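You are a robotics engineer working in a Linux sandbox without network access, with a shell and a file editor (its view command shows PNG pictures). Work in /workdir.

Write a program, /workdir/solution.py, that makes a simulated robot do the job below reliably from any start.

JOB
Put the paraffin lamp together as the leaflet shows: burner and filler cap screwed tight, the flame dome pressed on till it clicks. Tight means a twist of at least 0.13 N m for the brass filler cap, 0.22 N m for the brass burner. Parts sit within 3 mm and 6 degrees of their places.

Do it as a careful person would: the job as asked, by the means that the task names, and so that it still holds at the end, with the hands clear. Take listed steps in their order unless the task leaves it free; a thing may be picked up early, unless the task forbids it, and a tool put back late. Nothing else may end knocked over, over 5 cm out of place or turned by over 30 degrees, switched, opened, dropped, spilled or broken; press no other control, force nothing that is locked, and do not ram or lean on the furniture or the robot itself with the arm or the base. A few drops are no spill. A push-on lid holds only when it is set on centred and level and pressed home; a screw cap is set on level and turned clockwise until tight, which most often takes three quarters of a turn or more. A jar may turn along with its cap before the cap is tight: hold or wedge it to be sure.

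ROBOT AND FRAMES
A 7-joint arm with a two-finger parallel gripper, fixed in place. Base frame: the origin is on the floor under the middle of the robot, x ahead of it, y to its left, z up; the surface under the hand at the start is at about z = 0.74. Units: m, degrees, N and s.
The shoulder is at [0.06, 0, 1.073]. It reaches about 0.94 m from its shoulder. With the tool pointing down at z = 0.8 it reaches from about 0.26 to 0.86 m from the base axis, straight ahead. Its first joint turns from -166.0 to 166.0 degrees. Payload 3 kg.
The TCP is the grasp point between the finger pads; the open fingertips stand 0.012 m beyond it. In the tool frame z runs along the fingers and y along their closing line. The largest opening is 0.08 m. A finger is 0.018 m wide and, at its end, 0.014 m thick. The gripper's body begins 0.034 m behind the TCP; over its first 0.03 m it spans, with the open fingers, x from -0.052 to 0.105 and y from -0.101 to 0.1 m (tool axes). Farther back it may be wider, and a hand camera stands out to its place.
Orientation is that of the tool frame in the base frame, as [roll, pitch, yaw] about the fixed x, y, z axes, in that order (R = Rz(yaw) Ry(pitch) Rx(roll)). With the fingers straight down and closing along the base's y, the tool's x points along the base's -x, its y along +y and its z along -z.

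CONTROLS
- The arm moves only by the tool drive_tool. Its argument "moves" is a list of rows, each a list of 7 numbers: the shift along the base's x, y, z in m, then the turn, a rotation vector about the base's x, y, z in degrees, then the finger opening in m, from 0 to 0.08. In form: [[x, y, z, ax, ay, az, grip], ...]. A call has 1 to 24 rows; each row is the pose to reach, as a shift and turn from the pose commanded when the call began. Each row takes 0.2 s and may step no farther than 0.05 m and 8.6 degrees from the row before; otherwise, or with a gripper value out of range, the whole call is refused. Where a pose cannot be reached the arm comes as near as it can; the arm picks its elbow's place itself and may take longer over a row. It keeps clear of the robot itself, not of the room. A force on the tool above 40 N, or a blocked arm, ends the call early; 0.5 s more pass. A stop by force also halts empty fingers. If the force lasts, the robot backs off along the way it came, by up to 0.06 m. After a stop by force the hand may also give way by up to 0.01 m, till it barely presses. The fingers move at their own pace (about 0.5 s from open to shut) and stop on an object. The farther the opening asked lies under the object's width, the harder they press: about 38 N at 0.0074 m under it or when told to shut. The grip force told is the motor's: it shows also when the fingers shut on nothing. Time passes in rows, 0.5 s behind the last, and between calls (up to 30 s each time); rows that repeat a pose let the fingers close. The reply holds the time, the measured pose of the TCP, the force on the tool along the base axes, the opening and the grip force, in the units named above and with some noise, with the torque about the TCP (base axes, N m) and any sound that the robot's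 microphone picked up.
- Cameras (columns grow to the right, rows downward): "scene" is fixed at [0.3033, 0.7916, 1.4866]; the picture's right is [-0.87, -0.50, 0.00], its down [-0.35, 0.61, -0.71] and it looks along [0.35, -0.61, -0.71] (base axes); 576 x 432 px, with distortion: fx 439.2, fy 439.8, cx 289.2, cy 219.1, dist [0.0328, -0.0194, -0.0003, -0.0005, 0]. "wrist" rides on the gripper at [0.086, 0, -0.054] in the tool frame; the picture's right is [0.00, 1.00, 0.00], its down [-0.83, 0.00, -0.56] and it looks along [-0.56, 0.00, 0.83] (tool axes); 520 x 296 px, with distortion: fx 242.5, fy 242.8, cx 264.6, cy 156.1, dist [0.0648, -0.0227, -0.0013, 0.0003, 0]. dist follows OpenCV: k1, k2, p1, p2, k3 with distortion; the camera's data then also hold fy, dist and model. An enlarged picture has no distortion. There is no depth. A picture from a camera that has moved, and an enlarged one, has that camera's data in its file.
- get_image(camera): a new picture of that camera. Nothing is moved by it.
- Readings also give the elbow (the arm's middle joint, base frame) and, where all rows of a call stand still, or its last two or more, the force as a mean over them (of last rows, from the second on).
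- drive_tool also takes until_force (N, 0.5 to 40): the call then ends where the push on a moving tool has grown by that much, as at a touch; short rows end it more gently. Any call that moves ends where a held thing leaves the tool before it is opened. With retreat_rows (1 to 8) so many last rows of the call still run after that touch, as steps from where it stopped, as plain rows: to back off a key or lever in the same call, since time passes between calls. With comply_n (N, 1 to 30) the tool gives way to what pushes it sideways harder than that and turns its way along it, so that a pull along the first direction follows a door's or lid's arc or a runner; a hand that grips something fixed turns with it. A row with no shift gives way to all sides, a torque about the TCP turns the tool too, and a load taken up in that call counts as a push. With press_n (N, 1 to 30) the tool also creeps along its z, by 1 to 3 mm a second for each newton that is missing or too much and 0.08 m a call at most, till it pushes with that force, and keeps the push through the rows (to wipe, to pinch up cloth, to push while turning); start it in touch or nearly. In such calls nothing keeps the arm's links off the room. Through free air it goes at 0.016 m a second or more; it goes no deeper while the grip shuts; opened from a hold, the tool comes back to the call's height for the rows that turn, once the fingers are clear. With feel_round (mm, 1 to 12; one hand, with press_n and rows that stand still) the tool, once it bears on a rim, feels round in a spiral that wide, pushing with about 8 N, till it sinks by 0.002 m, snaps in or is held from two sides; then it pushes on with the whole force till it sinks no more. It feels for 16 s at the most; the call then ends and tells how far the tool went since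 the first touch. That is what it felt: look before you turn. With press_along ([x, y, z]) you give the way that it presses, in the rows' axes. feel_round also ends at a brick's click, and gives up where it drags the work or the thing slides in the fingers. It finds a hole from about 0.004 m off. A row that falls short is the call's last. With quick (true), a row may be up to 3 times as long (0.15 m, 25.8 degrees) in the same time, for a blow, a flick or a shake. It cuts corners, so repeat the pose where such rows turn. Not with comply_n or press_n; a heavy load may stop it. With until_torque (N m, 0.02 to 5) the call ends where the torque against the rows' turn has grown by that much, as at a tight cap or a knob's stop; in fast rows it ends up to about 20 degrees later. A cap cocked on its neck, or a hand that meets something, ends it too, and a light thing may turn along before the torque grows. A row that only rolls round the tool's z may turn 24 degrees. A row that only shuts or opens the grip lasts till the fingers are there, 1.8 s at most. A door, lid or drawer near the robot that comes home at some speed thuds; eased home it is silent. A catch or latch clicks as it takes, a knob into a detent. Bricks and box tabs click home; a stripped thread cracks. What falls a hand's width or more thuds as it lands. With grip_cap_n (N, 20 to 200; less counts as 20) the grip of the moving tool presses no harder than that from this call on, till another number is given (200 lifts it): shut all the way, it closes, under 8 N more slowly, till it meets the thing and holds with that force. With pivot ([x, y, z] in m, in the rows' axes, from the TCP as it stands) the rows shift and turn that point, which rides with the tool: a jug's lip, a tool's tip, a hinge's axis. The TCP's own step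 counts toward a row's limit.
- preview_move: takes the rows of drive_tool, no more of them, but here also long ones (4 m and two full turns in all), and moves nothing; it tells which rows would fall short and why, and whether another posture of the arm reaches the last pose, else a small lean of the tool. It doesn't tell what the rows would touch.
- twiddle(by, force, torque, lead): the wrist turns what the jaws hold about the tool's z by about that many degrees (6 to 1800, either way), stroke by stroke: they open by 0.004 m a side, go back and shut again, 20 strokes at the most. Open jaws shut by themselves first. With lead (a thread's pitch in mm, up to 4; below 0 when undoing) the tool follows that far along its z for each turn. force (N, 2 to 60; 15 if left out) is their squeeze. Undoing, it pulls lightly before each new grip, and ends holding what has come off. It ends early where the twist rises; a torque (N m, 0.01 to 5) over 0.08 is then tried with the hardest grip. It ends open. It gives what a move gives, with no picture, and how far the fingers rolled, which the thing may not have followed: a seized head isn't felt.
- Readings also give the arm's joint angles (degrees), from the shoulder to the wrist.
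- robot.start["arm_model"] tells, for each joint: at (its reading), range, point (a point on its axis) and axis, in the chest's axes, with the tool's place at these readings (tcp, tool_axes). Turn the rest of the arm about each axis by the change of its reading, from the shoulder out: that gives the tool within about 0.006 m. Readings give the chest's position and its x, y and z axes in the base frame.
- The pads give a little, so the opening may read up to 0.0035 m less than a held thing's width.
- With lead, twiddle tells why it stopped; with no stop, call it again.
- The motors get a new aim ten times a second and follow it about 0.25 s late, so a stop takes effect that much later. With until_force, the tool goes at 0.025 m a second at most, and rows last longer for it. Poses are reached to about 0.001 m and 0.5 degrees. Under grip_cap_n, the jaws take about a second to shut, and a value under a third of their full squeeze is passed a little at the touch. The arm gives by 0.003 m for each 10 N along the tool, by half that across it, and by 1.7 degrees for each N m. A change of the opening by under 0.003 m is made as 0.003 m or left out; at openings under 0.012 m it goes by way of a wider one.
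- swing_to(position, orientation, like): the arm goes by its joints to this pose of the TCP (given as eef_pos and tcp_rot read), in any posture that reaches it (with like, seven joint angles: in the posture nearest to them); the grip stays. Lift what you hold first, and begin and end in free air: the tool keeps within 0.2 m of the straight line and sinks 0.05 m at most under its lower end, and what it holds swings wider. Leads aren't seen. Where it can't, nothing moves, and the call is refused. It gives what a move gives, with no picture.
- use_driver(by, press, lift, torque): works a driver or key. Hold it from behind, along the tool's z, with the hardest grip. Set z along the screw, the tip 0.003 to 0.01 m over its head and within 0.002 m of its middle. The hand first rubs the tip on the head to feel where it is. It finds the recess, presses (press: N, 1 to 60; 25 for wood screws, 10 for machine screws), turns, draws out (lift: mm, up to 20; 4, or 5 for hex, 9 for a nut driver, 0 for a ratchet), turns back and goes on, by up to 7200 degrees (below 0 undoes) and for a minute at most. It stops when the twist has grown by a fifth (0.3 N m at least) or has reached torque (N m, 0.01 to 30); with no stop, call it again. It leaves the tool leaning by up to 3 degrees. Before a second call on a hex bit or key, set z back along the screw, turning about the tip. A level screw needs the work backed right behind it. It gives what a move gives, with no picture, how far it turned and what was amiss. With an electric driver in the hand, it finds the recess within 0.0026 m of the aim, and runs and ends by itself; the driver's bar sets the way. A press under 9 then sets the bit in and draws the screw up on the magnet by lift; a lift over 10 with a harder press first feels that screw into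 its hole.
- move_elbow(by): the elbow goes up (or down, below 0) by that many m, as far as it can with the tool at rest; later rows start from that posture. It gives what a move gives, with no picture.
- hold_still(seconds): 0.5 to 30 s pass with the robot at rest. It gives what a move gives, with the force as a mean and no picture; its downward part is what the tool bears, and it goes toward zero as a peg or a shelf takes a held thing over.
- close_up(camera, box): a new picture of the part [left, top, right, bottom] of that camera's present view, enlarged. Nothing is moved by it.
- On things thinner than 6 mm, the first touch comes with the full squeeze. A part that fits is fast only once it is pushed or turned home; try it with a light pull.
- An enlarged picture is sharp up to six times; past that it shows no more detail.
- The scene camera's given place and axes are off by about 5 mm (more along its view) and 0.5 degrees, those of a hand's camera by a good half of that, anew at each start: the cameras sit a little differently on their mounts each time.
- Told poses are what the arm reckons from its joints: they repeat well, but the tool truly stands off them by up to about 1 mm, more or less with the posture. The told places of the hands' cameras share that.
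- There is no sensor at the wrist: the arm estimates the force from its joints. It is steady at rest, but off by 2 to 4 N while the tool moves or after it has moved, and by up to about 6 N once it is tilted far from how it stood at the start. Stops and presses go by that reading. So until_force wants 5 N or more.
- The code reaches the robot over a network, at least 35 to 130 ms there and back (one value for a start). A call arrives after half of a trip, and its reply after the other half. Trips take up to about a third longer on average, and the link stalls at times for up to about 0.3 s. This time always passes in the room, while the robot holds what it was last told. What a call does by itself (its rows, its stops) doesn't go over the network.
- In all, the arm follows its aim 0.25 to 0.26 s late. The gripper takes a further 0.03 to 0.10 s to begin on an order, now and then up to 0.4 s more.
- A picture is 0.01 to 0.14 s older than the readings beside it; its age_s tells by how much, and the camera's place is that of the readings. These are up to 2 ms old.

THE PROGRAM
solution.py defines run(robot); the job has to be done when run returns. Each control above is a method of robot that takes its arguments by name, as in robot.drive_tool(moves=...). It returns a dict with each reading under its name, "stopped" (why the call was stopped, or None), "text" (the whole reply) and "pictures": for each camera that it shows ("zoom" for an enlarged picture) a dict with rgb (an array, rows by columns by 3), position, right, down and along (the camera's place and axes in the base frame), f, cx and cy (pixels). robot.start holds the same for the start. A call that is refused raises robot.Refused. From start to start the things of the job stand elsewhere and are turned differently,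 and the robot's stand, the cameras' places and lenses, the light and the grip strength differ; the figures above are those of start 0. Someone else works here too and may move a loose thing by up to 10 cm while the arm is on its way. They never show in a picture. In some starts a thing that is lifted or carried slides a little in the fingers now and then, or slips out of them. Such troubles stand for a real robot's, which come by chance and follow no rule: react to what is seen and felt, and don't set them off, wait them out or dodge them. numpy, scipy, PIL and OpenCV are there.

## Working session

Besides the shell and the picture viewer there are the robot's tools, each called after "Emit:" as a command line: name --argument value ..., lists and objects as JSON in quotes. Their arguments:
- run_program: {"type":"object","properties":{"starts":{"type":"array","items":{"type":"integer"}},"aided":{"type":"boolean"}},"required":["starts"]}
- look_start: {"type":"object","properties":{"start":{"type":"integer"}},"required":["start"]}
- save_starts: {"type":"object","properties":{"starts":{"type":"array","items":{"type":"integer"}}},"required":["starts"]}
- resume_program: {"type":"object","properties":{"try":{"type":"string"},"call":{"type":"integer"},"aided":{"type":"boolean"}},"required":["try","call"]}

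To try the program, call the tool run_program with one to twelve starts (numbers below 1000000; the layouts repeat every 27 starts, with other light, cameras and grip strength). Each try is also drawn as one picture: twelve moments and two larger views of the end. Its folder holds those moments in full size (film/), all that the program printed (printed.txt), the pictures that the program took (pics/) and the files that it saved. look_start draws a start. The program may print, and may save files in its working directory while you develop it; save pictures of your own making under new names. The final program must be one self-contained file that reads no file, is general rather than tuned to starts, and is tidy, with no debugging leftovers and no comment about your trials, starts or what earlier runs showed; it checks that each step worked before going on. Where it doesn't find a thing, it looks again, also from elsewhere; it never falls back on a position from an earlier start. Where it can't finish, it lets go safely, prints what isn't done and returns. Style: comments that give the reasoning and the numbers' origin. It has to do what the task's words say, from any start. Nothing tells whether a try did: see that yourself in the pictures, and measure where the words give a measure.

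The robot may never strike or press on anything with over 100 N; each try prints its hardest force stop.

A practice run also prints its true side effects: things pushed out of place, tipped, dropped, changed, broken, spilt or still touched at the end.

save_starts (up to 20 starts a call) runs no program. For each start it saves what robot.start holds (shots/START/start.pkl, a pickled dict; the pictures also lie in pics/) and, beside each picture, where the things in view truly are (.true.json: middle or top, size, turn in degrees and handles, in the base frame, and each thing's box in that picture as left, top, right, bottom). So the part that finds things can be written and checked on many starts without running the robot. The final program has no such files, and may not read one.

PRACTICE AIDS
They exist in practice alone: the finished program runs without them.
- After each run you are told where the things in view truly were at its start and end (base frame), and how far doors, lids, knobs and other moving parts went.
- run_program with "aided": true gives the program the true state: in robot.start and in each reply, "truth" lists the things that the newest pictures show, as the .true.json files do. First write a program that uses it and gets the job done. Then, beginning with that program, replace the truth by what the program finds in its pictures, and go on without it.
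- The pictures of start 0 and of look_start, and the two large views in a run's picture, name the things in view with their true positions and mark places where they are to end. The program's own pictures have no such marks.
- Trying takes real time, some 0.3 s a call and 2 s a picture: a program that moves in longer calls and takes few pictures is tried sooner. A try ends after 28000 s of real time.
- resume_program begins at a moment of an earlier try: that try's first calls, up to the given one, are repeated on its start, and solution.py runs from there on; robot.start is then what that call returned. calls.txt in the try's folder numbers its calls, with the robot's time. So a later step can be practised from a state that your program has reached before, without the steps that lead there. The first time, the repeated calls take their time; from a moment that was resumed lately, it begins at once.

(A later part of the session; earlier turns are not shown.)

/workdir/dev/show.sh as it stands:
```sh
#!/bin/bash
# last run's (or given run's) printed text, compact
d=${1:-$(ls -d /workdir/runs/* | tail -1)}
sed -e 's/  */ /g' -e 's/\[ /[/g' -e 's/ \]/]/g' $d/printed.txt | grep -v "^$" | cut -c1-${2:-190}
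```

View /tmp/m.png

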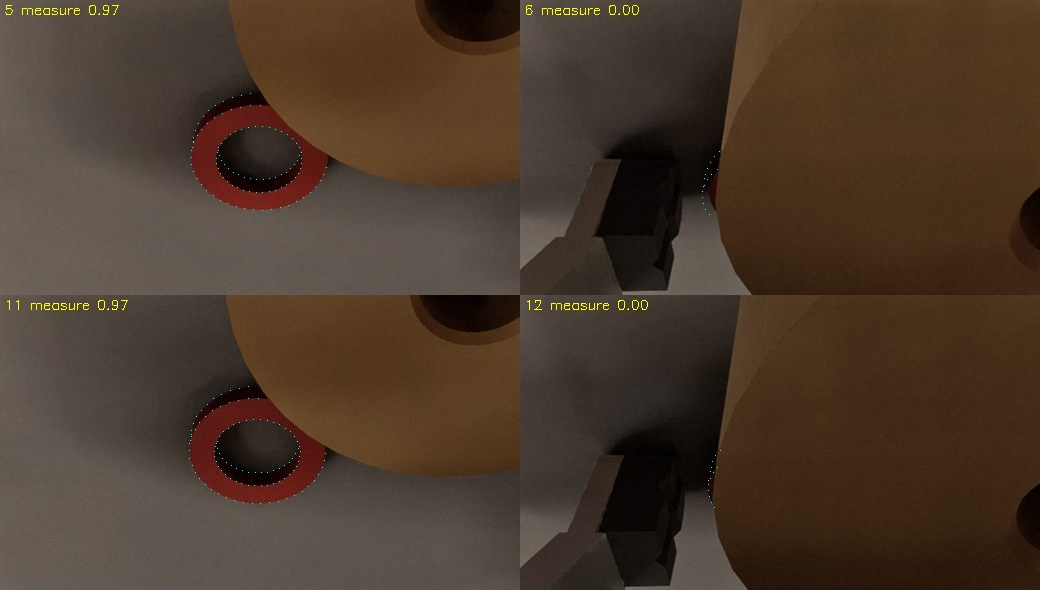

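```bash
cd /workdir && dev/show.sh runs/023_start2 200 | grep -v " find " | sed -n 1,200p
```

```text
#33/0 filler [721.1 30.6 820.] [248.8 13.2]
#69/0 calibrated 0.93 [-2.6 -0.3 2.7] [1.2 -2.1 3.9] [684.5 65.7 739.8] [684.5 65.7 819.9] [722. 28.3 820.] T[684,67] y-45 t0 z740
== red washer call 69 t=72.1
#74/4 study red washer 0.97 [393.9 24.4 740.1] moved [0.9 -0.7 0.1] tilt 0.2 T[394,25] y118 t0 z740
#74/4 grasp red washer [394.1 24.4 753.1 -25.8 -0. 4.]
#77/5 measure red washer [393.8 24.5 739.8] moved [-0.3 0.1 -0.] share 0.95 T[394,25] y118 t0 z740
#80/5 touch True [0.2 -0.3 0.2 -0. 0.1 -0.1]
#82/6 measure red washer [393.8 24.5 739.9] moved [0.2 -0.1 -0.] share 0.96 T[394,25] y118 t0 z740
#83/6 gripped 26.200000000000003 0.4 [0.2 -0.2 0.2 0.1 0.1 -0.1]
#84/7 measure red washer [393.6 24.1 739.9] moved [-0.3 -0.4 -0.] share 0.91 T[393,25] y116 t0 z740
#84/7 in hand [-0.2 -0.3 13.1] seen [-1.2 0. 0.9] [0. -0.4 -0.]
#87/8 held red washer [-0.2 -0. 0.2] [0. -0.2 0.] share 0.99 was 0.99 o 26.2 [392.8 24.1] 770.4 T[393,25] y116 t0 z770
#90/9 held red washer [-0. -0. 0.] [0. -0.1 0.] share 0.98 was 0.98 o 26.2 [722.2 28.9] 858.7 T[722,30] y-176 t0 z859
#91/10 measure filler neck [722.1 28.7 820.] moved [0.1 0.4 0.] share 0.91 
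#94/11 held red washer [0.1 -0. -0.] [-0. -0. -0.] share 0.99 was 0.99 o 26.2 [721.9 28.4] 838.6 T[722,29] y-176 t0 z839
#94/11 over [-0.1 -0.1 0.3 -0. -0. -0.] T[722,29] y-176 t0 z839 
#95/11 down [-0.3 -0.6 -0.2 -0.1 -0.1 -0.2] [0.3, 0.3, 2.5] T[721,29] y-176 t0 z820
#103/15 study red washer 0.94 [721.5 28.1 819.9] moved [-0.6 -0.5 -0.] tilt 0.1 T[721,29] y-176 t0 z820
== filler cap call 103 t=123.4
#109/19 study filler cap 0.86 [466.5 -212.4 740.2] moved [0.3 -0.8 -0.3] tilt 1.1 T[467,-212] y167 t0 z740
#109/19 grasp filler cap [466.5 -212.4 755.2 42.4 0. 0.]
#111/20 measure filler cap [466.3 -212.2 740.4] moved [-0.1 0.3 0.] share 0.83 T[467,-212] y167 t0 z740
#115/21 measure filler cap [466.5 -212.5 740.1] moved [-0.1 -0.6 -0.] share 0.83 T[467,-212] y167 t0 z740
#116/21 gripped 24.400000000000002 24.4 [0.4 -0.2 -0.3 -0.2 0.2 0.2]
#118/22 measure filler cap [466.6 -212.9 740.1] moved [0.1 -0.4 -0.] share 0.92 T[467,-212] y167 t0 z740
#118/22 in hand [0.1 -0.4 15.] seen [-0.7 0.1 0.4] [-0.2 -0.5 -0.]
#121/23 held filler cap [-0. -0. 0.] [-0. -0. -0.] share 0.93 was 0.92 o 24.4 [466.5 -212.4] 770.5 T[467,-212] y167 t0 z770
#124/24 held filler cap [-0.3 -0. 0.3] [0. -0.1 0.] share 0.93 was 0.88 o 24.4 [722.4 28.6] 858.3 T[722,30] y167 t0 z859
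#125/25 measure filler neck [722.4 28.5 820.] moved [0.3 -0.1 0.] share 0.99 
#127/26 held filler cap [-0.3 -0. 0.3] [0. -0.2 0.] share 0.95 was 0.90 o 24.4 [722. 28.6] 838.1 T[722,30] y167 t0 z838
#127/26 over [-0.4 0. 0.2 0.1 -0.1 -0.1] T[722,30] y167 t0 z838 
#128/26 down [-0.4 -0.4 4.6 0. -0.1 -0.1] [-0.9, -0.1, 3.8] T[722,30] y168 t0 z828
#136/30 study filler cap 0.83 [722.5 29. 827.7] moved [0.1 0.5 -0.8] tilt 0.2 T[722,30] y168 t0 z828
#136/30 sweep 202.47642123552987 -107.52357876447012
#141/31 measure filler cap [722.5 28.4 828.4] moved [-0.6 -0.8 -0.] share 0.62 T[722,30] y168 t0 z828
#145/32 left 4.74 [-0. -0.] share 0.73 T[722,30] y168 t0 z828 T[684,67] y-45 t0 z740
#150/32 stroke 300 [-0. -0. -1.4 0.1 0.2 0.1] [-2.4, -0.5, 4.0] 18.4 T[722,29] y-133 t0 z827 T[685,67] y-45 t0 z740
#153/33 left 3.06 [-0. -0.] share 0.80 T[722,29] y-133 t0 z827 T[685,67] y-45 t0 z740
#158/33 stroke 300 [-0.1 0.4 -2.6 0.3 0.3 0.2] [1.5, 1.3, 3.8] 19.2 T[722,29] y-73 t0 z826 T[685,67] y-45 t0 z740
#161/34 left 2.03 [0. -0.] share 0.76 T[722,29] y-73 t0 z826 T[685,67] y-45 t0 z740
#166/34 stroke 300 [0.1 0.1 -1.7 -0.1 0.3 0.2] [1.3, 0.3, 4.4] 19.0 T[722,29] y-14 t0 z825 T[685,67] y-45 t0 z740
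#169/35 left 0.68 [0.1 -0.] share 0.77 T[722,29] y-14 t0 z825 T[685,67] y-45 t0 z740
#174/35 stroke 254 [-0. -1.5 -3.2 -0.1 0. -0.1] [-4.3, -1.5, 4.7] 17.1 T[722,29] y172 t0 z824 T[685,66] y-45 t0 z740
#177/36 left 0.29 [-0. 0.] share 0.78 T[722,29] y172 t0 z824 T[685,66] y-45 t0 z740
== down filler cap call 177 t=228.1
 #178 twiddle t=239.9 p=[0.7229, 0.0279, 0.8363] F=[0.5, -0.1, 0.5] o=0.0403 g=0.0 | fingers rolled: 0.0 / strokes: 2 / stopped: the twist at the wrist rose to the torque asked for
#180/37 left 1.01 [0.1 0.] share 0.63 T[723,28] y175 t0 z824 T[685,66] y-45 t0 z740
== wick tube call 183 t=244.5
#189/41 study wick tube 0.83 [611.6 314.9 739.6] moved [0. 1.3 -0.4] tilt 0.1 T[611,316] y67 t0 z740
#189/41 grasp wick tube [611.6 314.9 797.6 99.7 0. 0.]
#192/42 measure wick tube [611.4 314.9 739.8] moved [-0.2 0.1 0.] share 0.93 T[611,316] y67 t0 z740
#197/43 measure wick tube [611.3 315. 740.1] moved [-0.1 0.5 0.] share 0.93 T[611,316] y67 t0 z740
#198/43 gripped 11.700000000000001 30.9 [-0.2 -0.1 0.2 0.2 -0.1 -0.1]
#200/44 measure wick tube [611.3 315.1 740.1] moved [-0. 0.1 0.] share 0.93 T[611,316] y67 t0 z740
#200/44 in hand [-0.4 -0.3 58.3] seen [0.3 -0.1 -0.7] [0.2 -0.7 0.]
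#203/45 held wick tube [0.4 0. -0.6] [0. -0.3 -0.] share 0.90 was 0.89 o 11.7 [611.8 315.2] 769.5 T[611,316] y66 t0 z770
#206/46 held wick tube [-0.2 0.1 0.5] [-0.1 0.5 -0.] share 0.91 was 0.89 o 11.7 [684.5 65.] 859.3 T[684,66] y22 t0 z859
#207/47 measure burner neck [685.6 64.8 819.9] moved [1. -0.9 0.] share 0.95 
#210/48 held wick tube [0.5 0.1 -0.6] [-0.1 -0.2 -0.] share 0.92 was 0.90 o 11.7 [685.3 65.] 837.6 T[685,66] y22 t0 z838
#213/49 held wick tube [1.5 0.2 -0.] [-0.2 1.9 0.] share 0.78 was 0.71 o 11.7 [685.6 65.1] 809.7 T[685,66] y22 t0 z810
#213/49 over [-0. 0.4 -0.2 0.1 -0.1 0.1] T[685,66] y22 t0 z810 
#214/49 down [-0.1 0.6 0.1 0.1 -0.1 0.1] [-1.0, -0.3, 2.7] T[685,66] y22 t0 z794
#223/53 study wick tube 0.83 [685.3 65. 793.8] moved [-0.3 0.2 -0.2] tilt 0.0 T[685,66] y22 t0 z794
== cork washer call 223 t=289.9
#229/57 study cork washer 0.84 [520.2 51.7 753.6] moved [0.5 0.1 -0.4] tilt 0.1 T[520,52] y-98 t0 z754
#229/57 grasp cork washer [520.2 51.7 766. 56.4 0. 0.]
#232/58 measure cork washer [520.4 51.6 753.6] moved [0.2 -0.1 0.] share 0.89 T[520,52] y-98 t0 z754
#235/58 touch True [0. 0.2 0.5 -0.1 0. 0.1]
#238/59 measure cork washer [520. 51.9 753.8] moved [-0.2 0.5 0.] share 0.90 T[520,52] y-98 t0 z754
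#239/59 gripped 40.9 17.6 [-0.1 -0.3 0.6 0.3 0. -0.4]
#241/60 measure cork washer [520.7 51.2 753.8] moved [0.7 -0.7 0.] share 0.91 T[520,52] y-97 t0 z754
#241/60 in hand [-0.1 -0.3 12.7] seen [0.2 -0. -0.2] [-0. -0.1 0.]
#244/61 held cork washer [0.1 0. -0.] [-0. 0.1 0.] share 0.77 was 0.77 o 40.9 [520.1 51.2] 784.0 T[520,52] y-97 t0 z784
#247/62 held cork washer [0. 0. -0.] [-0.1 0.1 0.] share 0.82 was 0.82 o 40.9 [685.9 64.9] 894.0 T[685,65] y-68 t0 z894
#248/63 measure burner neck [685.5 64.6 819.9] moved [-0.1 -0.2 0.] share 0.92 
#251/64 held cork washer [0.1 0. -0.1] [-0. 0.1 0.] share 0.82 was 0.82 o 40.9 [686.1 64.6] 872.8 T[686,65] y-68 t0 z873
#254/65 held cork washer [0. 0. -0.] [-0. 0. 0.] share 0.81 was 0.81 o 40.9 [685.8 64.7] 836.0 T[685,65] y-68 t0 z836
#254/65 over [0.3 0.1 0. -0.1 0. -0.1] T[685,65] y-68 t0 z836 
#255/65 down [0.2 -0. 4.1 -0.1 0. -0.1] [0.0, 1.4, 1.7] T[685,65] y-68 t0 z824
#264/69 study cork washer 0.95 [685.3 64.1 819.8] moved [-0.2 -0.5 -0.1] tilt 0.3 T[685,65] y-69 t0 z820
== burner call 264 t=334.8
#272/73 study burner 0.91 [501.7 146.3 740.] moved [1.2 0.8 -0.] tilt 0.1 T[501,147] y104 t0 z740
#272/73 grasp burner [501.7 146.3 774.5 88.3 0. 0.]
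#275/74 measure burner [501.8 146.3 740.1] moved [0.2 0.2 -0.] share 0.95 T[501,147] y104 t0 z740
#281/75 measure burner [501.5 146.3 739.9] moved [-0.3 -0.4 -0.] share 0.94 T[501,147] y104 t0 z740
#282/75 gripped 26.9 21.6 [0.1 0.1 0.2 0.3 -0.1 0.3]
#284/76 measure burner [501.6 146.2 739.9] moved [0.1 -0. -0.] share 0.97 T[502,147] y104 t0 z740
#284/76 in hand [-0.3 -0.2 34.7] seen [-0.1 -0. 0.2] [0. 0.1 -0.]
#287/77 held burner [0.1 -0. -0.1] [0.1 0. 0.] share 0.99 was 0.98 o 26.9 [501.6 146.6] 770.0 T[501,147] y104 t0 z770
#290/78 held burner [0. 0. -0.] [-0. -0. 0.] share 0.98 was 0.98 o 26.9 [685.4 64.2] 893.6 T[685,65] y72 t0 z894
#291/79 measure burner neck [685.5 64.9 819.9] moved [0. 0.3 0.] share 0.94 
#294/80 held burner [0. -0. -0.] [-0. -0.1 0.] share 0.99 was 0.99 o 26.9 [685.7 65.1] 872.7 T[685,66] y72 t0 z873
#297/81 held burner [0. -0. -0.] [0. -0.1 0.] share 0.97 was 0.97 o 26.9 [685.3 65.2] 839.1 T[685,66] y72 t0 z839
#297/81 over [-0.1 0.3 -0.7 0.1 -0. 0.2] T[685,66] y72 t0 z839 
#298/81 down [0.2 0. 6.4 0.1 0.1 0.2] [-0.7, -0.6, 2.8] T[685,66] y72 t0 z830
#308/85 study burner 0.87 [685.3 64.6 830.2] moved [-0.2 -0.3 0.2] tilt 0.2 T[685,66] y72 t0 z830
#308/85 sweep 205.93642938321378 -104.06357061678624
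#312/86 measure burner [685.5 64.6 829.8] moved [0.4 0. -0.] share 0.94 T[685,66] y72 t0 z830
#316/87 left 6.20 [-0.1 -0.1] share 0.92 T[685,66] y72 t0 z830 T[685,66] y-45 t0 z740
#321/87 stroke 300 [-0.1 0.2 -1.7 -0.3 0.1 0.2] [-0.6, 0.0, 2.5] 19.0 T[685,66] y131 t0 z828 T[685,66] y-45 t0 z740
#324/88 left 4.36 [0.1 0.] share 0.91 T[685,66] y131 t0 z828 T[685,66] y-45 t0 z740
#329/88 stroke 300 [-0.1 0.5 -1.4 0.3 0.1 -0.1] [-1.7, 0.8, 3.9] 19.3 T[685,66] y-169 t0 z827 T[685,66] y-45 t0 z740
#332/89 left 2.73 [0. -0.1] share 0.91 T[685,66] y-169 t0 z827 T[685,66] y-45 t0 z740
#337/89 stroke 300 [-0.1 0.6 -1.4 0.2 -0.1 -0.1] [-2.5, -0.6, 4.3] 19.3 T[685,66] y-109 t0 z825 T[685,66] y-45 t0 z740
#340/90 left 1.01 [-0.1 -0.1] share 0.90 T[685,66] y-109 t0 z825 T[685,66] y-45 t0 z740
#345/90 stroke 273 [-0.1 -0.3 -2.8 -0.3 -0. 0.] [-4.2, -0.3, 8.2] 19.0 T[685,66] y60 t0 z824 T[685,66] y-45 t0 z740
#348/91 left -0.01 [0.2 -0.1] share 0.92 T[685,66] y60 t0 z824 T[685,66] y-45 t0 z740
== down burner call 348 t=441.1
 #349 twiddle t=445.7 p=[0.6848, 0.0644, 0.8569] F=[0.1, -0.1, 0.2] o=0.043 g=0.1 | fingers rolled: 7.0 / strokes: 1
#354/91 stroke 60 [0.1 -0.6 -1.9 0.4 0. 0.] [-9.5, -2.2, 13.4] 29.9 T[685,66] y55 t0 z824 T[685,66] y-46 t0 z740
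 #356 twiddle t=458.5 p=[0.6854, 0.0639, 0.8566] F=[0.3, -0.3, 0.2] o=0.0437 g=0.1 | fingers rolled: 7.0 / strokes: 1
#361/91 stroke 60 [0.4 -0.6 -2. 0.5 0. 0.] [-3.8, -3.0, 13.3] 31.3 T[686,66] y52 t0 z824 T[686,66] y-47 t0 z740
 #363 twiddle t=471.5 p=[0.6857, 0.064, 0.8565] F=[0.7, 0.3, 0.5] o=0.0426 g=0.0 | fingers rolled: 7.0 / strokes: 1
#368/91 stroke 60 [0.1 -0.8 -1.9 0.4 -0. 0.] [-4.4, -2.4, 13.2] 31.0 T[686,67] y50 t0 z824 T[686,67] y-47 t0 z740
 #370 twiddle t=484.3 p=[0.6853, 0.0639, 0.8565] F=[-0.8, 1.0, 1.3] o=0.0428 g=0.1 | fingers rolled: 7.0 / strokes: 1
#375/91 stroke 60 [0.5 -2.2 -1.8 0.4 -0. 0.] [-5.7, -3.8, 15.0] 30.1 T[686,67] y49 t0 z824 T[686,67] y-48 t0 z740
 #377 twiddle t=497.4 p=[0.6855, 0.0625, 0.8567] F=[0.4, -0.7, 0.1] o=0.0428 g=0.1 | fingers rolled: 7.0 / strokes: 1
#382/91 stroke 60 [0.6 -2.1 -1.8 0.9 0.1 0.] [-5.6, -4.0, 16.0] 30.1 T[686,67] y47 t0 z824 T[686,67] y-48 t0 z740
#385/92 left -1.01 [0.2 0.] share 0.55 T[686,67] y47 t0 z824 T[686,67] y-48 t0 z740
== shade ring call 388 t=510.6
#394/96 study shade ring 0.80 [681.9 -158.6 739.] moved [1.8 1. -1.] tilt 0.5 T[682,-157] y-72 t0 z740
#394/96 grasp shade ring [737.5 -196.4 755.7 55.7 0. 0.]
#397/97 measure shade ring [682.2 -158.3 739.9] moved [0.2 1.1 0.] share 0.65 T[682,-157] y-72 t0 z740
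#402/98 measure shade ring [682. -158.3 740.1] moved [-0.3 0.5 0.] share 0.84 T[682,-157] y-72 t0 z740
#403/98 gripped 1.2 31.3 [0. -0.1 0.1 -0.2 -0.1 0.]
#405/99 measure shade ring [680.3 -162.1 740.1] moved [-1.7 -3.8 0.] share 0.88 T[680,-161] y-68 t0 z740
#405/99 in hand [4. 66.5 16.3] seen [0.1 -0.1 -0.1] [-0. 0.2 -0.]
#407/100 held shade ring [-0.1 -0.1 1.1] [0.8 0.1 -0.] share 0.85 was 0.49 o 1.2 [680.7 -162.1] 770.4 T[680,-161] y-68 t1 z768
#407/100 SLID
#410/101 held shade ring [0. -0.1 0.1] [0.2 -0. -0.] share 0.87 was 0.83 o 1.2 [686. 65.] 893.9 T[685,65] y-38 t0 z892
#411/102 measure burner [686.3 66.4 823.9] moved [0.8 1.9 -0.] share 0.90 T[686,67] y47 t0 z824
#414/103 held shade ring [0.1 -0.1 0.1] [0.2 0. -0.] share 0.86 was 0.83 o 1.2 [686.5 66.7] 872.9 T[686,67] y-38 t1 z872
#414/103 over [0.1 0.4 0.2 0.2 -0.1 0.1] T[686,67] y-38 t1 z872 T[686,67] y47 t0 z824
#416/103 down [0.8 -0.4 -0.3 0.2 -0. 0.1] [1.1, 0.2, 1.6] T[687,66] y-38 t0 z844
#425/107 study shade ring 0.82 [686.8 65.3 843.5] moved [0.5 -1.2 -0.4] tilt 0.2 T[686,67] y-37 t0 z844
== chimney holder call 425 t=554.3
#431/111 study chimney holder 0.88 [541.2 356.9 739.6] moved [0. 1.3 -0.4] tilt 0.3 T[540,358] y-148 t0 z740
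#431/111 grasp chimney holder [541.2 356.9 753.4 46.6 0. 0.]
 #432 MOVED chimney holder [0.54, 0.358, 0.748] t0 -> [0.51, 0.438, 0.748] t0, tcp [0.5416, 0.3571, 0.8074] t=567.0
#434/112 measure chimney holder [543.2 360.2 739.6] moved [2. 3.2 -0.] share 0.08 T[510,438] y-151 t0 z740
Looking again: the chimney holder is not where it was.
#472/112 filler [723.1 25.9 819.8] [141.7 46.6]
#479/116 study chimney holder 0.90 [511.1 437. 739.6] moved [-0.9 0.9 -0.4] tilt 0.0 T[510,438] y-151 t0 z740
#479/116 grasp chimney holder [511.1 437. 753.4 114.1 0. 0.]
#482/117 measure chimney holder [510.6 436.8 739.6] moved [-0.5 -0.3 -0.] share 0.92 T[510,438] y-151 t0 z740
#487/118 measure chimney holder [510.7 436.9 739.8] moved [-0. 0.4 0.] share 0.90 T[510,438] y-151 t0 z740
#488/118 gripped 55.4 24.8 [0.3 -0.1 0.3 -0.2 -0. 0.]
#490/119 measure chimney holder [510.7 436.9 739.8] moved [0. 0.1 -0.] share 0.91 T[510,438] y-151 t0 z740
#490/119 in hand [-0.6 -0.3 13.8] seen [0.1 -0. 0.] [0. 0.2 -0.]
#493/120 held chimney holder [-0. 0. 0.] [-0. -0. 0.] share 0.87 was 0.87 o 55.4 [510.4 437.3] 769.7 T[510,438] y-151 t0 z770
#496/121 held chimney holder [0. 0. 0.] [0. 0. -0.] share 0.90 was 0.90 o 55.4 [687.4 65.2] 894.6 T[687,66] y151 t0 z894
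#497/122 measure burner [686.5 66.1 823.8] moved [-1.1 0.7 -0.] share 0.92 T[686,67] y47 t0 z824
#500/123 held chimney holder [0. 0. -0.] [-0. 0. 0.] share 0.89 was 0.89 o 55.4 [687.1 66.3] 872.7 T[686,67] y152 t0 z873
#500/123 over [0.6 0.2 -0.1 0.1 -0.2 -0.1] T[686,67] y152 t0 z873 T[686,67] y47 t0 z824
#501/123 down [0. 0. 0.2 0.1 -0.1 -0.1] [0.2, -0.4, 2.8] T[686,67] y152 t0 z848
#511/127 study chimney holder 0.88 [686.4 65.7 847.9] moved [-0.1 -0.4 0.1] tilt 0.2 T[686,67] y152 t0 z848
== flame dome call 511 t=632.4
#517/131 study flame dome 0.86 [466.7 215.8 739.7] moved [-0.4 -0.5 -0.3] tilt 0.2 T[466,217] y47 t0 z740
#517/131 grasp flame dome [466.7 215.8 759.2 178. 0. 0.]
#520/132 measure flame dome [466.6 215.5 739.9] moved [-0.2 -0.3 -0.] share 0.94 T[466,217] y47 t0 z740
#525/133 measure flame dome [466.6 215.4 740.1] moved [-0.3 0. 0.] share 0.96 T[466,217] y47 t0 z740
#526/133 gripped 30.599999999999998 24.6 [-0.2 0.7 0.6 0. 0.2 0.]
#528/134 measure flame dome [466.6 215.6 740.1] moved [0. 0.1 -0.] share 0.98 T[466,217] y47 t0 z740
#528/134 in hand [-0. -0.3 20.1] seen [-0.2 0. 0.2] [-0. 0.2 0.]
#531/135 held flame dome [-0.1 -0. 0.] [0. -0. -0.] share 0.95 was 0.96 o 30.6 [466.5 216.1] 769.3 T[466,216] y47 t0 z769
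#535/136 held flame dome [0.1 -0. -0.1] [0. -0. -0.] share 0.98 was 0.98 o 30.6 [686.5 66.4] 894.6 T[686,67] y-75 t0 z894
#536/137 measure burner [686.2 66.1 823.8] moved [-0.2 0. -0.] share 0.91 T[686,67] y47 t0 z824
#539/138 held flame dome [0.1 -0. -0.1] [0. -0. -0.] share 1.00 was 0.99 o 30.6 [686. 65.8] 873.0 T[686,67] y-75 t0 z873
#539/138 over [-0.2 -0.2 0.1 0.1 0.1 0.1] T[686,67] y-75 t0 z873 T[686,67] y47 t0 z824
#540/138 down [0.2 0.1 1.5 0.1 0. 0.1] [-0.3, 0.4, 2.4] T[686,67] y-75 t0 z860
#550/142 study flame dome 0.90 [686.5 65.9 859.3] moved [0.3 -0.2 -0.2] tilt 0.1 T[686,67] y-75 t0 z860
 #554 drive_tool t=687.4 p=[0.6871, 0.0657, 0.893] F=[0.1, -0.3, 4.5] o=0.0 g=24.0 | heard: snap
#554/142 pressed [0.9 -0.4 1.2 -0.1 0. -0.1] [0.1, -0.3, 4.5]
#563/146 study flame dome 0.90 [686.5 66. 858.2] moved [-0.1 0.1 -1.] tilt 0.2 T[686,67] y-75 t0 z858
== glass chimney call 563 t=697.8
#570/150 study glass chimney 0.71 [657.5 431.1 739.9] moved [-1.2 0.9 -0.1] tilt 0.0 T[657,433] y159 t0 z740
#570/150 grasp glass chimney [657.5 431.1 864.9 5.8 0. 0.]
#573/151 measure glass chimney [657.3 431.7 739.7] moved [-0.3 0.5 0.] share 0.79 T[657,433] y159 t0 z740
#578/152 measure glass chimney [657.3 431.4 739.7] moved [0.1 -0.2 0.] share 0.70 T[657,433] y159 t0 z740
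#579/152 gripped 37.5 18.6 [0.1 0.1 0. -0. 0. 0.1]
#581/153 measure glass chimney [657.4 431.2 739.7] moved [0.1 -0.2 0.] share 0.69 T[657,432] y159 t0 z740
#581/153 in hand [-0.1 -0.2 125.3] seen [0.4 0.2 -0.6] [-0.2 -0.1 -0.]
#584/154 held glass chimney [-0.1 -0. -0.2] [0. -0.1 0.] share 0.74 was 0.74 o 37.5 [657. 431.6] 769.6 T[656,432] y159 t0 z770
#587/155 held glass chimney [0.2 0.2 -0.1] [-0.1 0. -0.] share 0.76 was 0.74 o 37.5 [686.3 65.3] 898.7 T[686,66] y-160 t0 z899
#588/156 measure chimney holder [686.3 65.8 847.8] moved [-0.1 0.1 -0.] share 0.88 T[686,67] y152 t0 z848
#591/157 held glass chimney [0.1 0.2 -0.] [-0.1 0. -0.] share 0.78 was 0.77 o 37.5 [686. 65.9] 877.8 T[686,67] y-160 t0 z878
#591/157 over [-0.2 0.1 -0. 0.1 0.1 0.1] T[686,67] y-160 t0 z878 T[686,67] y152 t0 z848
#592/157 down [0.1 -0.2 -0.5 0.1 0.1 -0.] [-0.1, 0.2, 2.0] T[686,67] y-160 t0 z852
#602/161 study glass chimney 0.71 [685.6 64.6 851.5] moved [-0.7 -1.3 -0.4] tilt 0.5 T[686,67] y-160 t0 z852
== shade call 602 t=741.8
#608/165 study shade 0.93 [574.6 -380.1 739.5] moved [1. 0.4 -0.5] tilt 0.1 T[575,-379] y93 t0 z740
#608/165 grasp shade [576.8 -378.7 832.8 33.6 0. 60.]
#611/166 measure shade [575.3 -379.5 739.5] moved [0.6 0.6 0.] share 0.85 T[575,-379] y93 t0 z740
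#616/167 measure shade [575.1 -379.4 739.5] moved [-0.2 0.1 0.] share 0.64 T[575,-379] y93 t0 z740
#617/167 gripped 56.4 25.1 [-0.1 0.3 0.1 0. -0.1 0.]
#619/168 measure shade [575.1 -379.5 739.5] moved [0. -0.1 0.] share 0.70 T[575,-379] y93 t0 z740
#619/168 in hand [-79.3 -0.3 49.3] seen [0.6 -0.2 -0.5] [0.1 0.1 0.1]
#622/169 held shade [0.2 -0.1 0.2] [0. 0.2 0.] share 0.92 was 0.91 o 56.4 [575.2 -379.6] 769.1 T[576,-378] y93 t0 z769
#625/170 held shade [0.2 -0. 0.2] [0. 0.2 0.] share 0.96 was 0.96 o 56.1 [687.6 65.8] 1016.9 T[687,67] y126 t0 z1017
#627/171 measure shade ring [687.4 65.7 843.8] moved [-0.2 0.3 -0.] share 0.95 T[686,67] y-37 t0 z844
```

```bash
cd /workdir && dev/show.sh runs/023_start3 200 | grep -v " find " | sed -n '/== filler cap/,/== wick/p' | grep -E "stroke|left|twiddle"; dev/show.sh runs/023_start3 200 | grep -v " find " | sed -n '/== down burner/,/== flame/p';  dev/show.sh runs/023_start3 200 | sed -n '/== shade call/,$p'; grep -n "snap" runs/023_start3/printed.txt | cut -c1-200
```

```text
#157/32 left 4.15 [-0.1 0.1] share 0.86 T[584,223] y54 t0 z828 T[572,171] y76 t0 z740
#162/32 stroke 300 [0.5 -0.1 -1.1 -0.4 0.2 0.1] [0.7, 0.2, 4.8] 18.4 T[584,223] y115 t0 z827 T[572,171] y76 t0 z740
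#165/33 left 2.98 [0.1 0.1] share 0.81 T[584,223] y115 t0 z827 T[572,171] y76 t0 z740
#170/33 stroke 300 [0.5 0.2 -2.2 -0.4 0.3 0.] [-2.0, -0.7, 4.8] 17.4 T[584,223] y177 t0 z826 T[572,171] y77 t0 z740
#173/34 left 1.43 [-0.1 -0.] share 0.74 T[584,223] y177 t0 z826 T[572,171] y77 t0 z740
#178/34 stroke 300 [0.4 -0.3 -2.2 -0. 0.1 0.2] [0.6, -0.5, 5.5] 19.1 T[584,223] y-122 t0 z825 T[572,171] y77 t0 z740
#181/35 left 0.58 [-0.1 -0.] share 0.81 T[584,223] y-122 t0 z825 T[572,171] y77 t0 z740
#186/35 stroke 228 [0.1 -0.6 -2.9 -0.2 -0. 0.2] [0.7, -1.0, 3.5] 21.2 T[584,223] y59 t0 z824 T[571,171] y77 t0 z740
#189/36 left -0.58 [-0.2 -0.] share 0.64 T[584,223] y59 t0 z824 T[571,171] y77 t0 z740
 #190 twiddle t=234.2 p=[0.5839, 0.2233, 0.8377] F=[-0.4, -1.6, 0.3] o=0.038 g=0.0 | fingers rolled: 0.0 / strokes: 2 / stopped: the twist at the wrist rose to the torque asked for
#192/37 left -0.68 [-0.1 -0.] share 0.65 T[584,223] y58 t0 z824 T[572,172] y77 t0 z740
== down burner call 359 t=428.9
 #360 twiddle t=433.8 p=[0.5715, 0.1712, 0.8566] F=[0.4, -1.8, 1.1] o=0.0426 g=0.1 | fingers rolled: 7.0 / strokes: 1
#365/91 stroke 60 [0.6 -0.3 -2.1 0.6 -0. 0.] [-1.6, -4.0, 13.1] 34.3 T[571,172] y-34 t0 z824 T[571,172] y76 t0 z740
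 #367 twiddle t=453.2 p=[0.5715, 0.1712, 0.8564] F=[0.1, -0.7, 0.6] o=0.042 g=0.0 | fingers rolled: 0.0 / strokes: 2 / stopped: the twist at the wrist rose to the torque asked for
#369/92 left 0.01 [0. -0.1] share 0.87 T[571,172] y-35 t0 z824 T[571,172] y76 t0 z740
== shade ring call 372 t=457.6
#378/96 study shade ring 0.79 [773.3 33. 739.1] moved [0.5 0.4 -0.9] tilt 0.1 T[773,33] y-13 t0 z740
#378/96 grasp shade ring [837.5 12.9 755.8 72.7 0. 0.]
#383/97 measure shade ring [772.9 33. 739.8] moved [-0.7 0.6 0.] share 0.71 T[773,33] y-13 t0 z740
#388/98 measure shade ring [773.2 33.2 740.] moved [0.2 0.4 0.] share 0.83 T[773,33] y-13 t0 z740
#389/98 gripped 2.3 36.8 [0.6 0.3 0.4 0.1 0. -0.1]
#391/99 measure shade ring [772.3 30.2 740.] moved [-0.9 -2.9 -0.] share 0.87 T[773,30] y-10 t0 z740
#391/99 in hand [3.4 66.4 17.] seen [0.1 -0. -0.1] [-0. 0.2 0.]
#394/100 held shade ring [0.1 0. 0.3] [0.1 0. -0.] share 0.83 was 0.77 o 2.3 [773. 29.] 770.0 T[772,30] y-10 t0 z769
#397/101 held shade ring [0.1 0. 0.5] [0.3 0. -0.] share 0.85 was 0.57 o 2.3 [570.7 171.7] 894.3 T[570,172] y-15 t0 z893
#397/101 SLID
#398/102 measure burner [571.1 171.5 824.] moved [0.1 0.1 -0.] share 0.95 T[571,172] y-35 t0 z824
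#401/103 held shade ring [0. -0. 0.1] [0.1 -0. -0.] share 0.82 was 0.84 o 2.3 [571.1 171.3] 872.9 T[570,172] y-15 t0 z872
#401/103 over [-0. -0.2 0.2 0. -0.2 -0.1] T[570,172] y-15 t0 z872 T[571,172] y-35 t0 z824
#403/103 down [0.3 0. -0.5 0. -0.1 -0.2] [1.5, -1.6, 1.9] T[571,172] y-15 t0 z844
#413/107 study shade ring 0.79 [570.4 171.7 843.] moved [-0.7 0.2 -0.9] tilt 0.2 T[571,172] y-15 t0 z844
== chimney holder call 413 t=500.0
#418/111 study chimney holder 0.87 [752. 299.3 739.8] moved [-0.4 0.1 -0.2] tilt 0.2 T[753,300] y165 t0 z740
#418/111 grasp chimney holder [752. 299.3 753.6 103.4 0. 0.]
#421/112 measure chimney holder [752.2 299.4 739.9] moved [0.1 0.1 -0.] share 0.90 T[753,300] y165 t0 z740
#426/113 measure chimney holder [752.2 299.4 740.] moved [-0. 0.2 -0.] share 0.92 T[753,300] y165 t0 z740
#427/113 gripped 55.1 37.0 [0.1 0. 0.2 0.1 0. -0.2]
#429/114 measure chimney holder [751.7 298.9 740.] moved [-0.5 -0.5 -0.] share 0.87 T[752,299] y164 t0 z740
#429/114 in hand [0.4 -0.6 14.] seen [-0. 0. 0.1] [-0.2 0.2 0.]
#432/115 held chimney holder [-0. 0. 0.] [-0. -0. 0.] share 0.91 was 0.90 o 55.1 [752.9 298.9] 769.2 T[752,299] y164 t0 z769
 #433 drive_tool t=521.8 p=[0.7119, 0.2664, 0.9238] F=[0.8, -0.7, 0.4] o=0.0499 g=0.0 | heard: thud / stopped in row 7: the held thing left the tool; the commanded pose is now the measured one
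Looking again: the arm was stopped on its way (stopped in row 7: the held thing left the tool; the commanded pose is now the measured one).
#472/115 filler [584.5 222.4 819.8] [146.4 46.9]
#480/129 study chimney holder 0.88 [754.5 297.6 739.3] moved [0.4 1.4 -0.8] tilt 0.1 T[755,298] y160 t0 z740
#480/129 grasp chimney holder [754.5 297.6 753.1 93.2 0. 0.]
#483/130 measure chimney holder [754.3 297.7 739.7] moved [-0.2 0.3 0.] share 0.90 T[755,298] y160 t0 z740
#488/131 measure chimney holder [754.4 297.7 739.7] moved [0. 0. 0.] share 0.92 T[755,298] y160 t0 z740
#489/131 gripped 55.4 36.2 [0.3 -0.1 0.2 -0.1 -0.1 0.]
#491/132 measure chimney holder [754. 297.7 739.7] moved [-0.3 0. 0.] share 0.89 T[754,298] y160 t0 z740
#491/132 in hand [-0.1 -0.6 14.1] seen [0.3 -0. -0.2] [-0. 0.2 -0.]
#494/133 held chimney holder [-0. 0. 0.] [0. -0. -0.] share 0.87 was 0.87 o 55.4 [754.4 298.] 769.5 T[754,298] y160 t0 z770
#497/134 held chimney holder [0.1 0. -0.] [0. 0.1 -0.] share 0.89 was 0.89 o 55.4 [570.8 171.1] 893.6 T[570,171] y136 t0 z894
#499/135 measure burner [570.8 171.4 823.8] moved [-0. 0.2 -0.] share 0.96 T[571,172] y-35 t0 z824
#502/136 held chimney holder [0.1 0. -0.] [0. 0. -0.] share 0.89 was 0.89 o 55.4 [571.2 172.] 872.3 T[571,172] y136 t0 z873
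#502/136 over [0.4 0.5 -0.4 0.1 0.1 0.3] T[571,172] y136 t0 z873 T[571,172] y-35 t0 z824
#503/136 down [0.6 0.2 -0.4 0.1 0.1 0.2] [1.1, -2.0, 3.4] T[571,172] y136 t0 z848
#512/140 study chimney holder 0.90 [570.3 171.4 847.7] moved [-0.5 -0. -0.1] tilt 0.3 T[571,172] y136 t0 z848
== flame dome call 512 t=613.3
== shade call 604 t=728.0
#612/178 study shade 0.91 [713.3 -271.2 739.6] moved [0.9 0.6 -0.4] tilt 0.0 T[714,-271] y35 t0 z740
#612/178 grasp shade [714.7 -269. 832.9 57.5 0. 60.]
#615/179 measure shade [713.1 -270.6 739.5] moved [-0.1 0.6 0.] share 0.93 T[714,-271] y35 t0 z740
#620/180 measure shade [713.4 -270.5 739.4] moved [0.3 0.1 0.] share 0.94 T[714,-271] y35 t0 z740
#621/180 gripped 56.800000000000004 36.7 [0.2 0.1 -0.1 -0. 0.1 0.1]
#623/181 measure shade [713.1 -270.3 739.4] moved [-0.4 0.2 0.] share 0.92 T[713,-270] y35 t0 z740
#623/181 in hand [-78.4 -0.7 48.8] seen [0.3 -0.1 -0.1] [0. 0.1 0.1]
 #624 drive_tool t=749.8 p=[0.7144, -0.2686, 0.8637] F=[-1.5, -1.6, 0.4] o=0.0513 g=0.0 | stopped in row 5: the held thing left the tool; the commanded pose is now the measured one
Looking again: the shade could not be lifted (stopped in row 5: the held thing left the tool; the commanded pose is now the measured one).
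#662/181 find tank 0.72 (array([571. , 171.2, 740.1]), 0) T[571,172] y76 t0 z740
#662/181 filler [582. 223. 819.8] [64. 38.1]
#663/181 find leaflet 0.89 (array([969.9, 372.4, 870.6]), 58) 
#663/181 find shade 0.88 (array([712.1, -271.8, 739.3]), 0) T[713,-270] y35 t0 z740
#663/181 find wick block 0.90 (array([628.8, 348.4, 740.3]), 0) T[630,350] y-90 t0 z740
#663/181 find washer board 0.90 (array([614.7, 1.3, 744.2]), 0) T[615,2] y-76 t0 z740
#673/195 study shade 0.91 [712.6 -270.9 739.5] moved [0.5 0.8 -0.5] tilt 0.1 T[713,-270] y35 t0 z740
#673/195 grasp shade [712. -273.5 832.8 -102.5 -0. 60.]
#676/196 measure shade [712.5 -271.4 739.4] moved [-0.1 -0.5 0.] share 0.99 T[713,-270] y35 t0 z740
#681/197 measure shade [712.4 -271.5 739.4] moved [-0.1 -0.1 0.] share 1.00 T[713,-270] y35 t0 z740
#682/197 gripped 56.5 37.2 [0.4 0.2 -0.2 0. 0.1 0.1]
#684/198 measure shade [712.2 -271.7 739.4] moved [-0.2 -0.2 0.] share 0.93 T[713,-270] y35 t0 z740
#684/198 in hand [-78.1 -0.8 49.4] seen [0.4 -0.1 0.1] [0. 0.2 0.]
#687/199 held shade [0.1 -0. 0.1] [0. 0.1 0.] share 0.97 was 0.98 o 56.5 [712.1 -270.3] 770.1 T[713,-271] y35 t0 z770
Looking again: there is no clear way for the arm.
#688/200 held shade [0.1 -0. 0.] [0. 0.1 0.] share 0.96 was 0.97 o 56.5 [712.1 -270.3] 770.1 T[713,-271] y35 t0 z770
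#688/200 set down shade [472.1 -87.6 832.3 -91.5 0.1 60.1]
#727/200 find tank 0.71 (array([570.6, 170.9, 739.7]), 0) T[571,172] y76 t0 z740
#727/200 filler [581.6 222.8 819.8] [56.8 40.6]
#728/200 find leaflet 0.89 (array([969.9, 372.4, 870.6]), 58) 
#728/200 find shade 0.86 (array([470.2, -85.8, 738.8]), 0) T[472,-84] y46 t0 z740
#728/200 find wick block 0.89 (array([628.3, 348.2, 740.3]), 0) T[630,350] y-90 t0 z740
#728/200 find washer board 0.90 (array([614.3, 1.2, 743.8]), 0) T[615,2] y-76 t0 z740
#733/214 study shade 0.90 [471.6 -84.9 739.4] moved [1.4 0.8 -0.6] tilt 0.1 T[472,-84] y46 t0 z740
#733/214 grasp shade [473.5 -86.6 832.7 -41.6 -0. 60.]
#736/215 measure shade [472.1 -85.2 739.3] moved [0.5 -0.3 0.] share 0.94 T[472,-84] y46 t0 z740
#741/216 measure shade [472.1 -85.3 739.3] moved [-0. -0.1 0.] share 0.87 T[472,-84] y46 t0 z740
#742/216 gripped 56.800000000000004 37.3 [0. -0.3 0.6 0.3 0.2 0.3]
#744/217 measure shade [471.8 -85.8 739.3] moved [-0.3 -0.5 0.] share 0.79 T[472,-85] y46 t0 z740
#744/217 in hand [-79. -0.8 49.5] seen [0.4 -0.1 -0.3] [0.1 0.1 0.1]
#747/218 held shade [0.2 0.1 0.3] [-0. 0.2 -0.] share 0.93 was 0.93 o 56.8 [471.3 -84.6] 769.3 T[472,-85] y46 t0 z769
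#751/219 held shade [0.2 0.1 0.3] [-0. 0.2 -0.1] share 0.93 was 0.93 o 56.8 [570.5 171.9] 1016.6 T[571,172] y146 t0 z1016
#752/220 measure shade ring [570.7 172. 843.8] moved [0.1 1.1 -0.] share 0.91 T[571,172] y-15 t0 z844
#755/221 held shade [0.2 0.1 0.3] [-0. 0.3 -0.1] share 0.91 was 0.92 o 56.8 [570.8 171.2] 995.6 T[571,172] y146 t0 z995
#759/222 held shade [0.1 0. 0.1] [-0. 0.1 -0.] share 0.86 was 0.86 o 56.8 [571.2 172.4] 863.8 T[571,173] y146 t0 z863
#759/222 over [0.5 0.4 -0. 0. 0.1 0.1] T[571,173] y146 t0 z863 T[571,172] y-15 t0 z844
#760/222 down [-0.2 -0.4 0.1 -0. 0. 0.1] [-2.3, -2.8, 5.6] T[570,173] y146 t0 z848
#768/226 study shade 0.78 [569.9 172. 847.4] moved [-0.8 -0. -0.4] tilt 0.2 T[570,173] y146 t0 z848
The lamp is put together.
real 969 s, cpu 163 s {'drive_tool': (245, 361), 'close_up': (454, 160), 'move_elbow': (4, 3), 'drive_tool/until_force': (57, 118), 'drive_tool/press_n': (9, 79), 'twiddle': (3, 38)}
204:      #554 drive_tool t=665.7 p=[0.5712, 0.1718, 0.8929] F=[-1.3, -0.3, 2.3] o=0.0 g=29.2 | heard: snap
```

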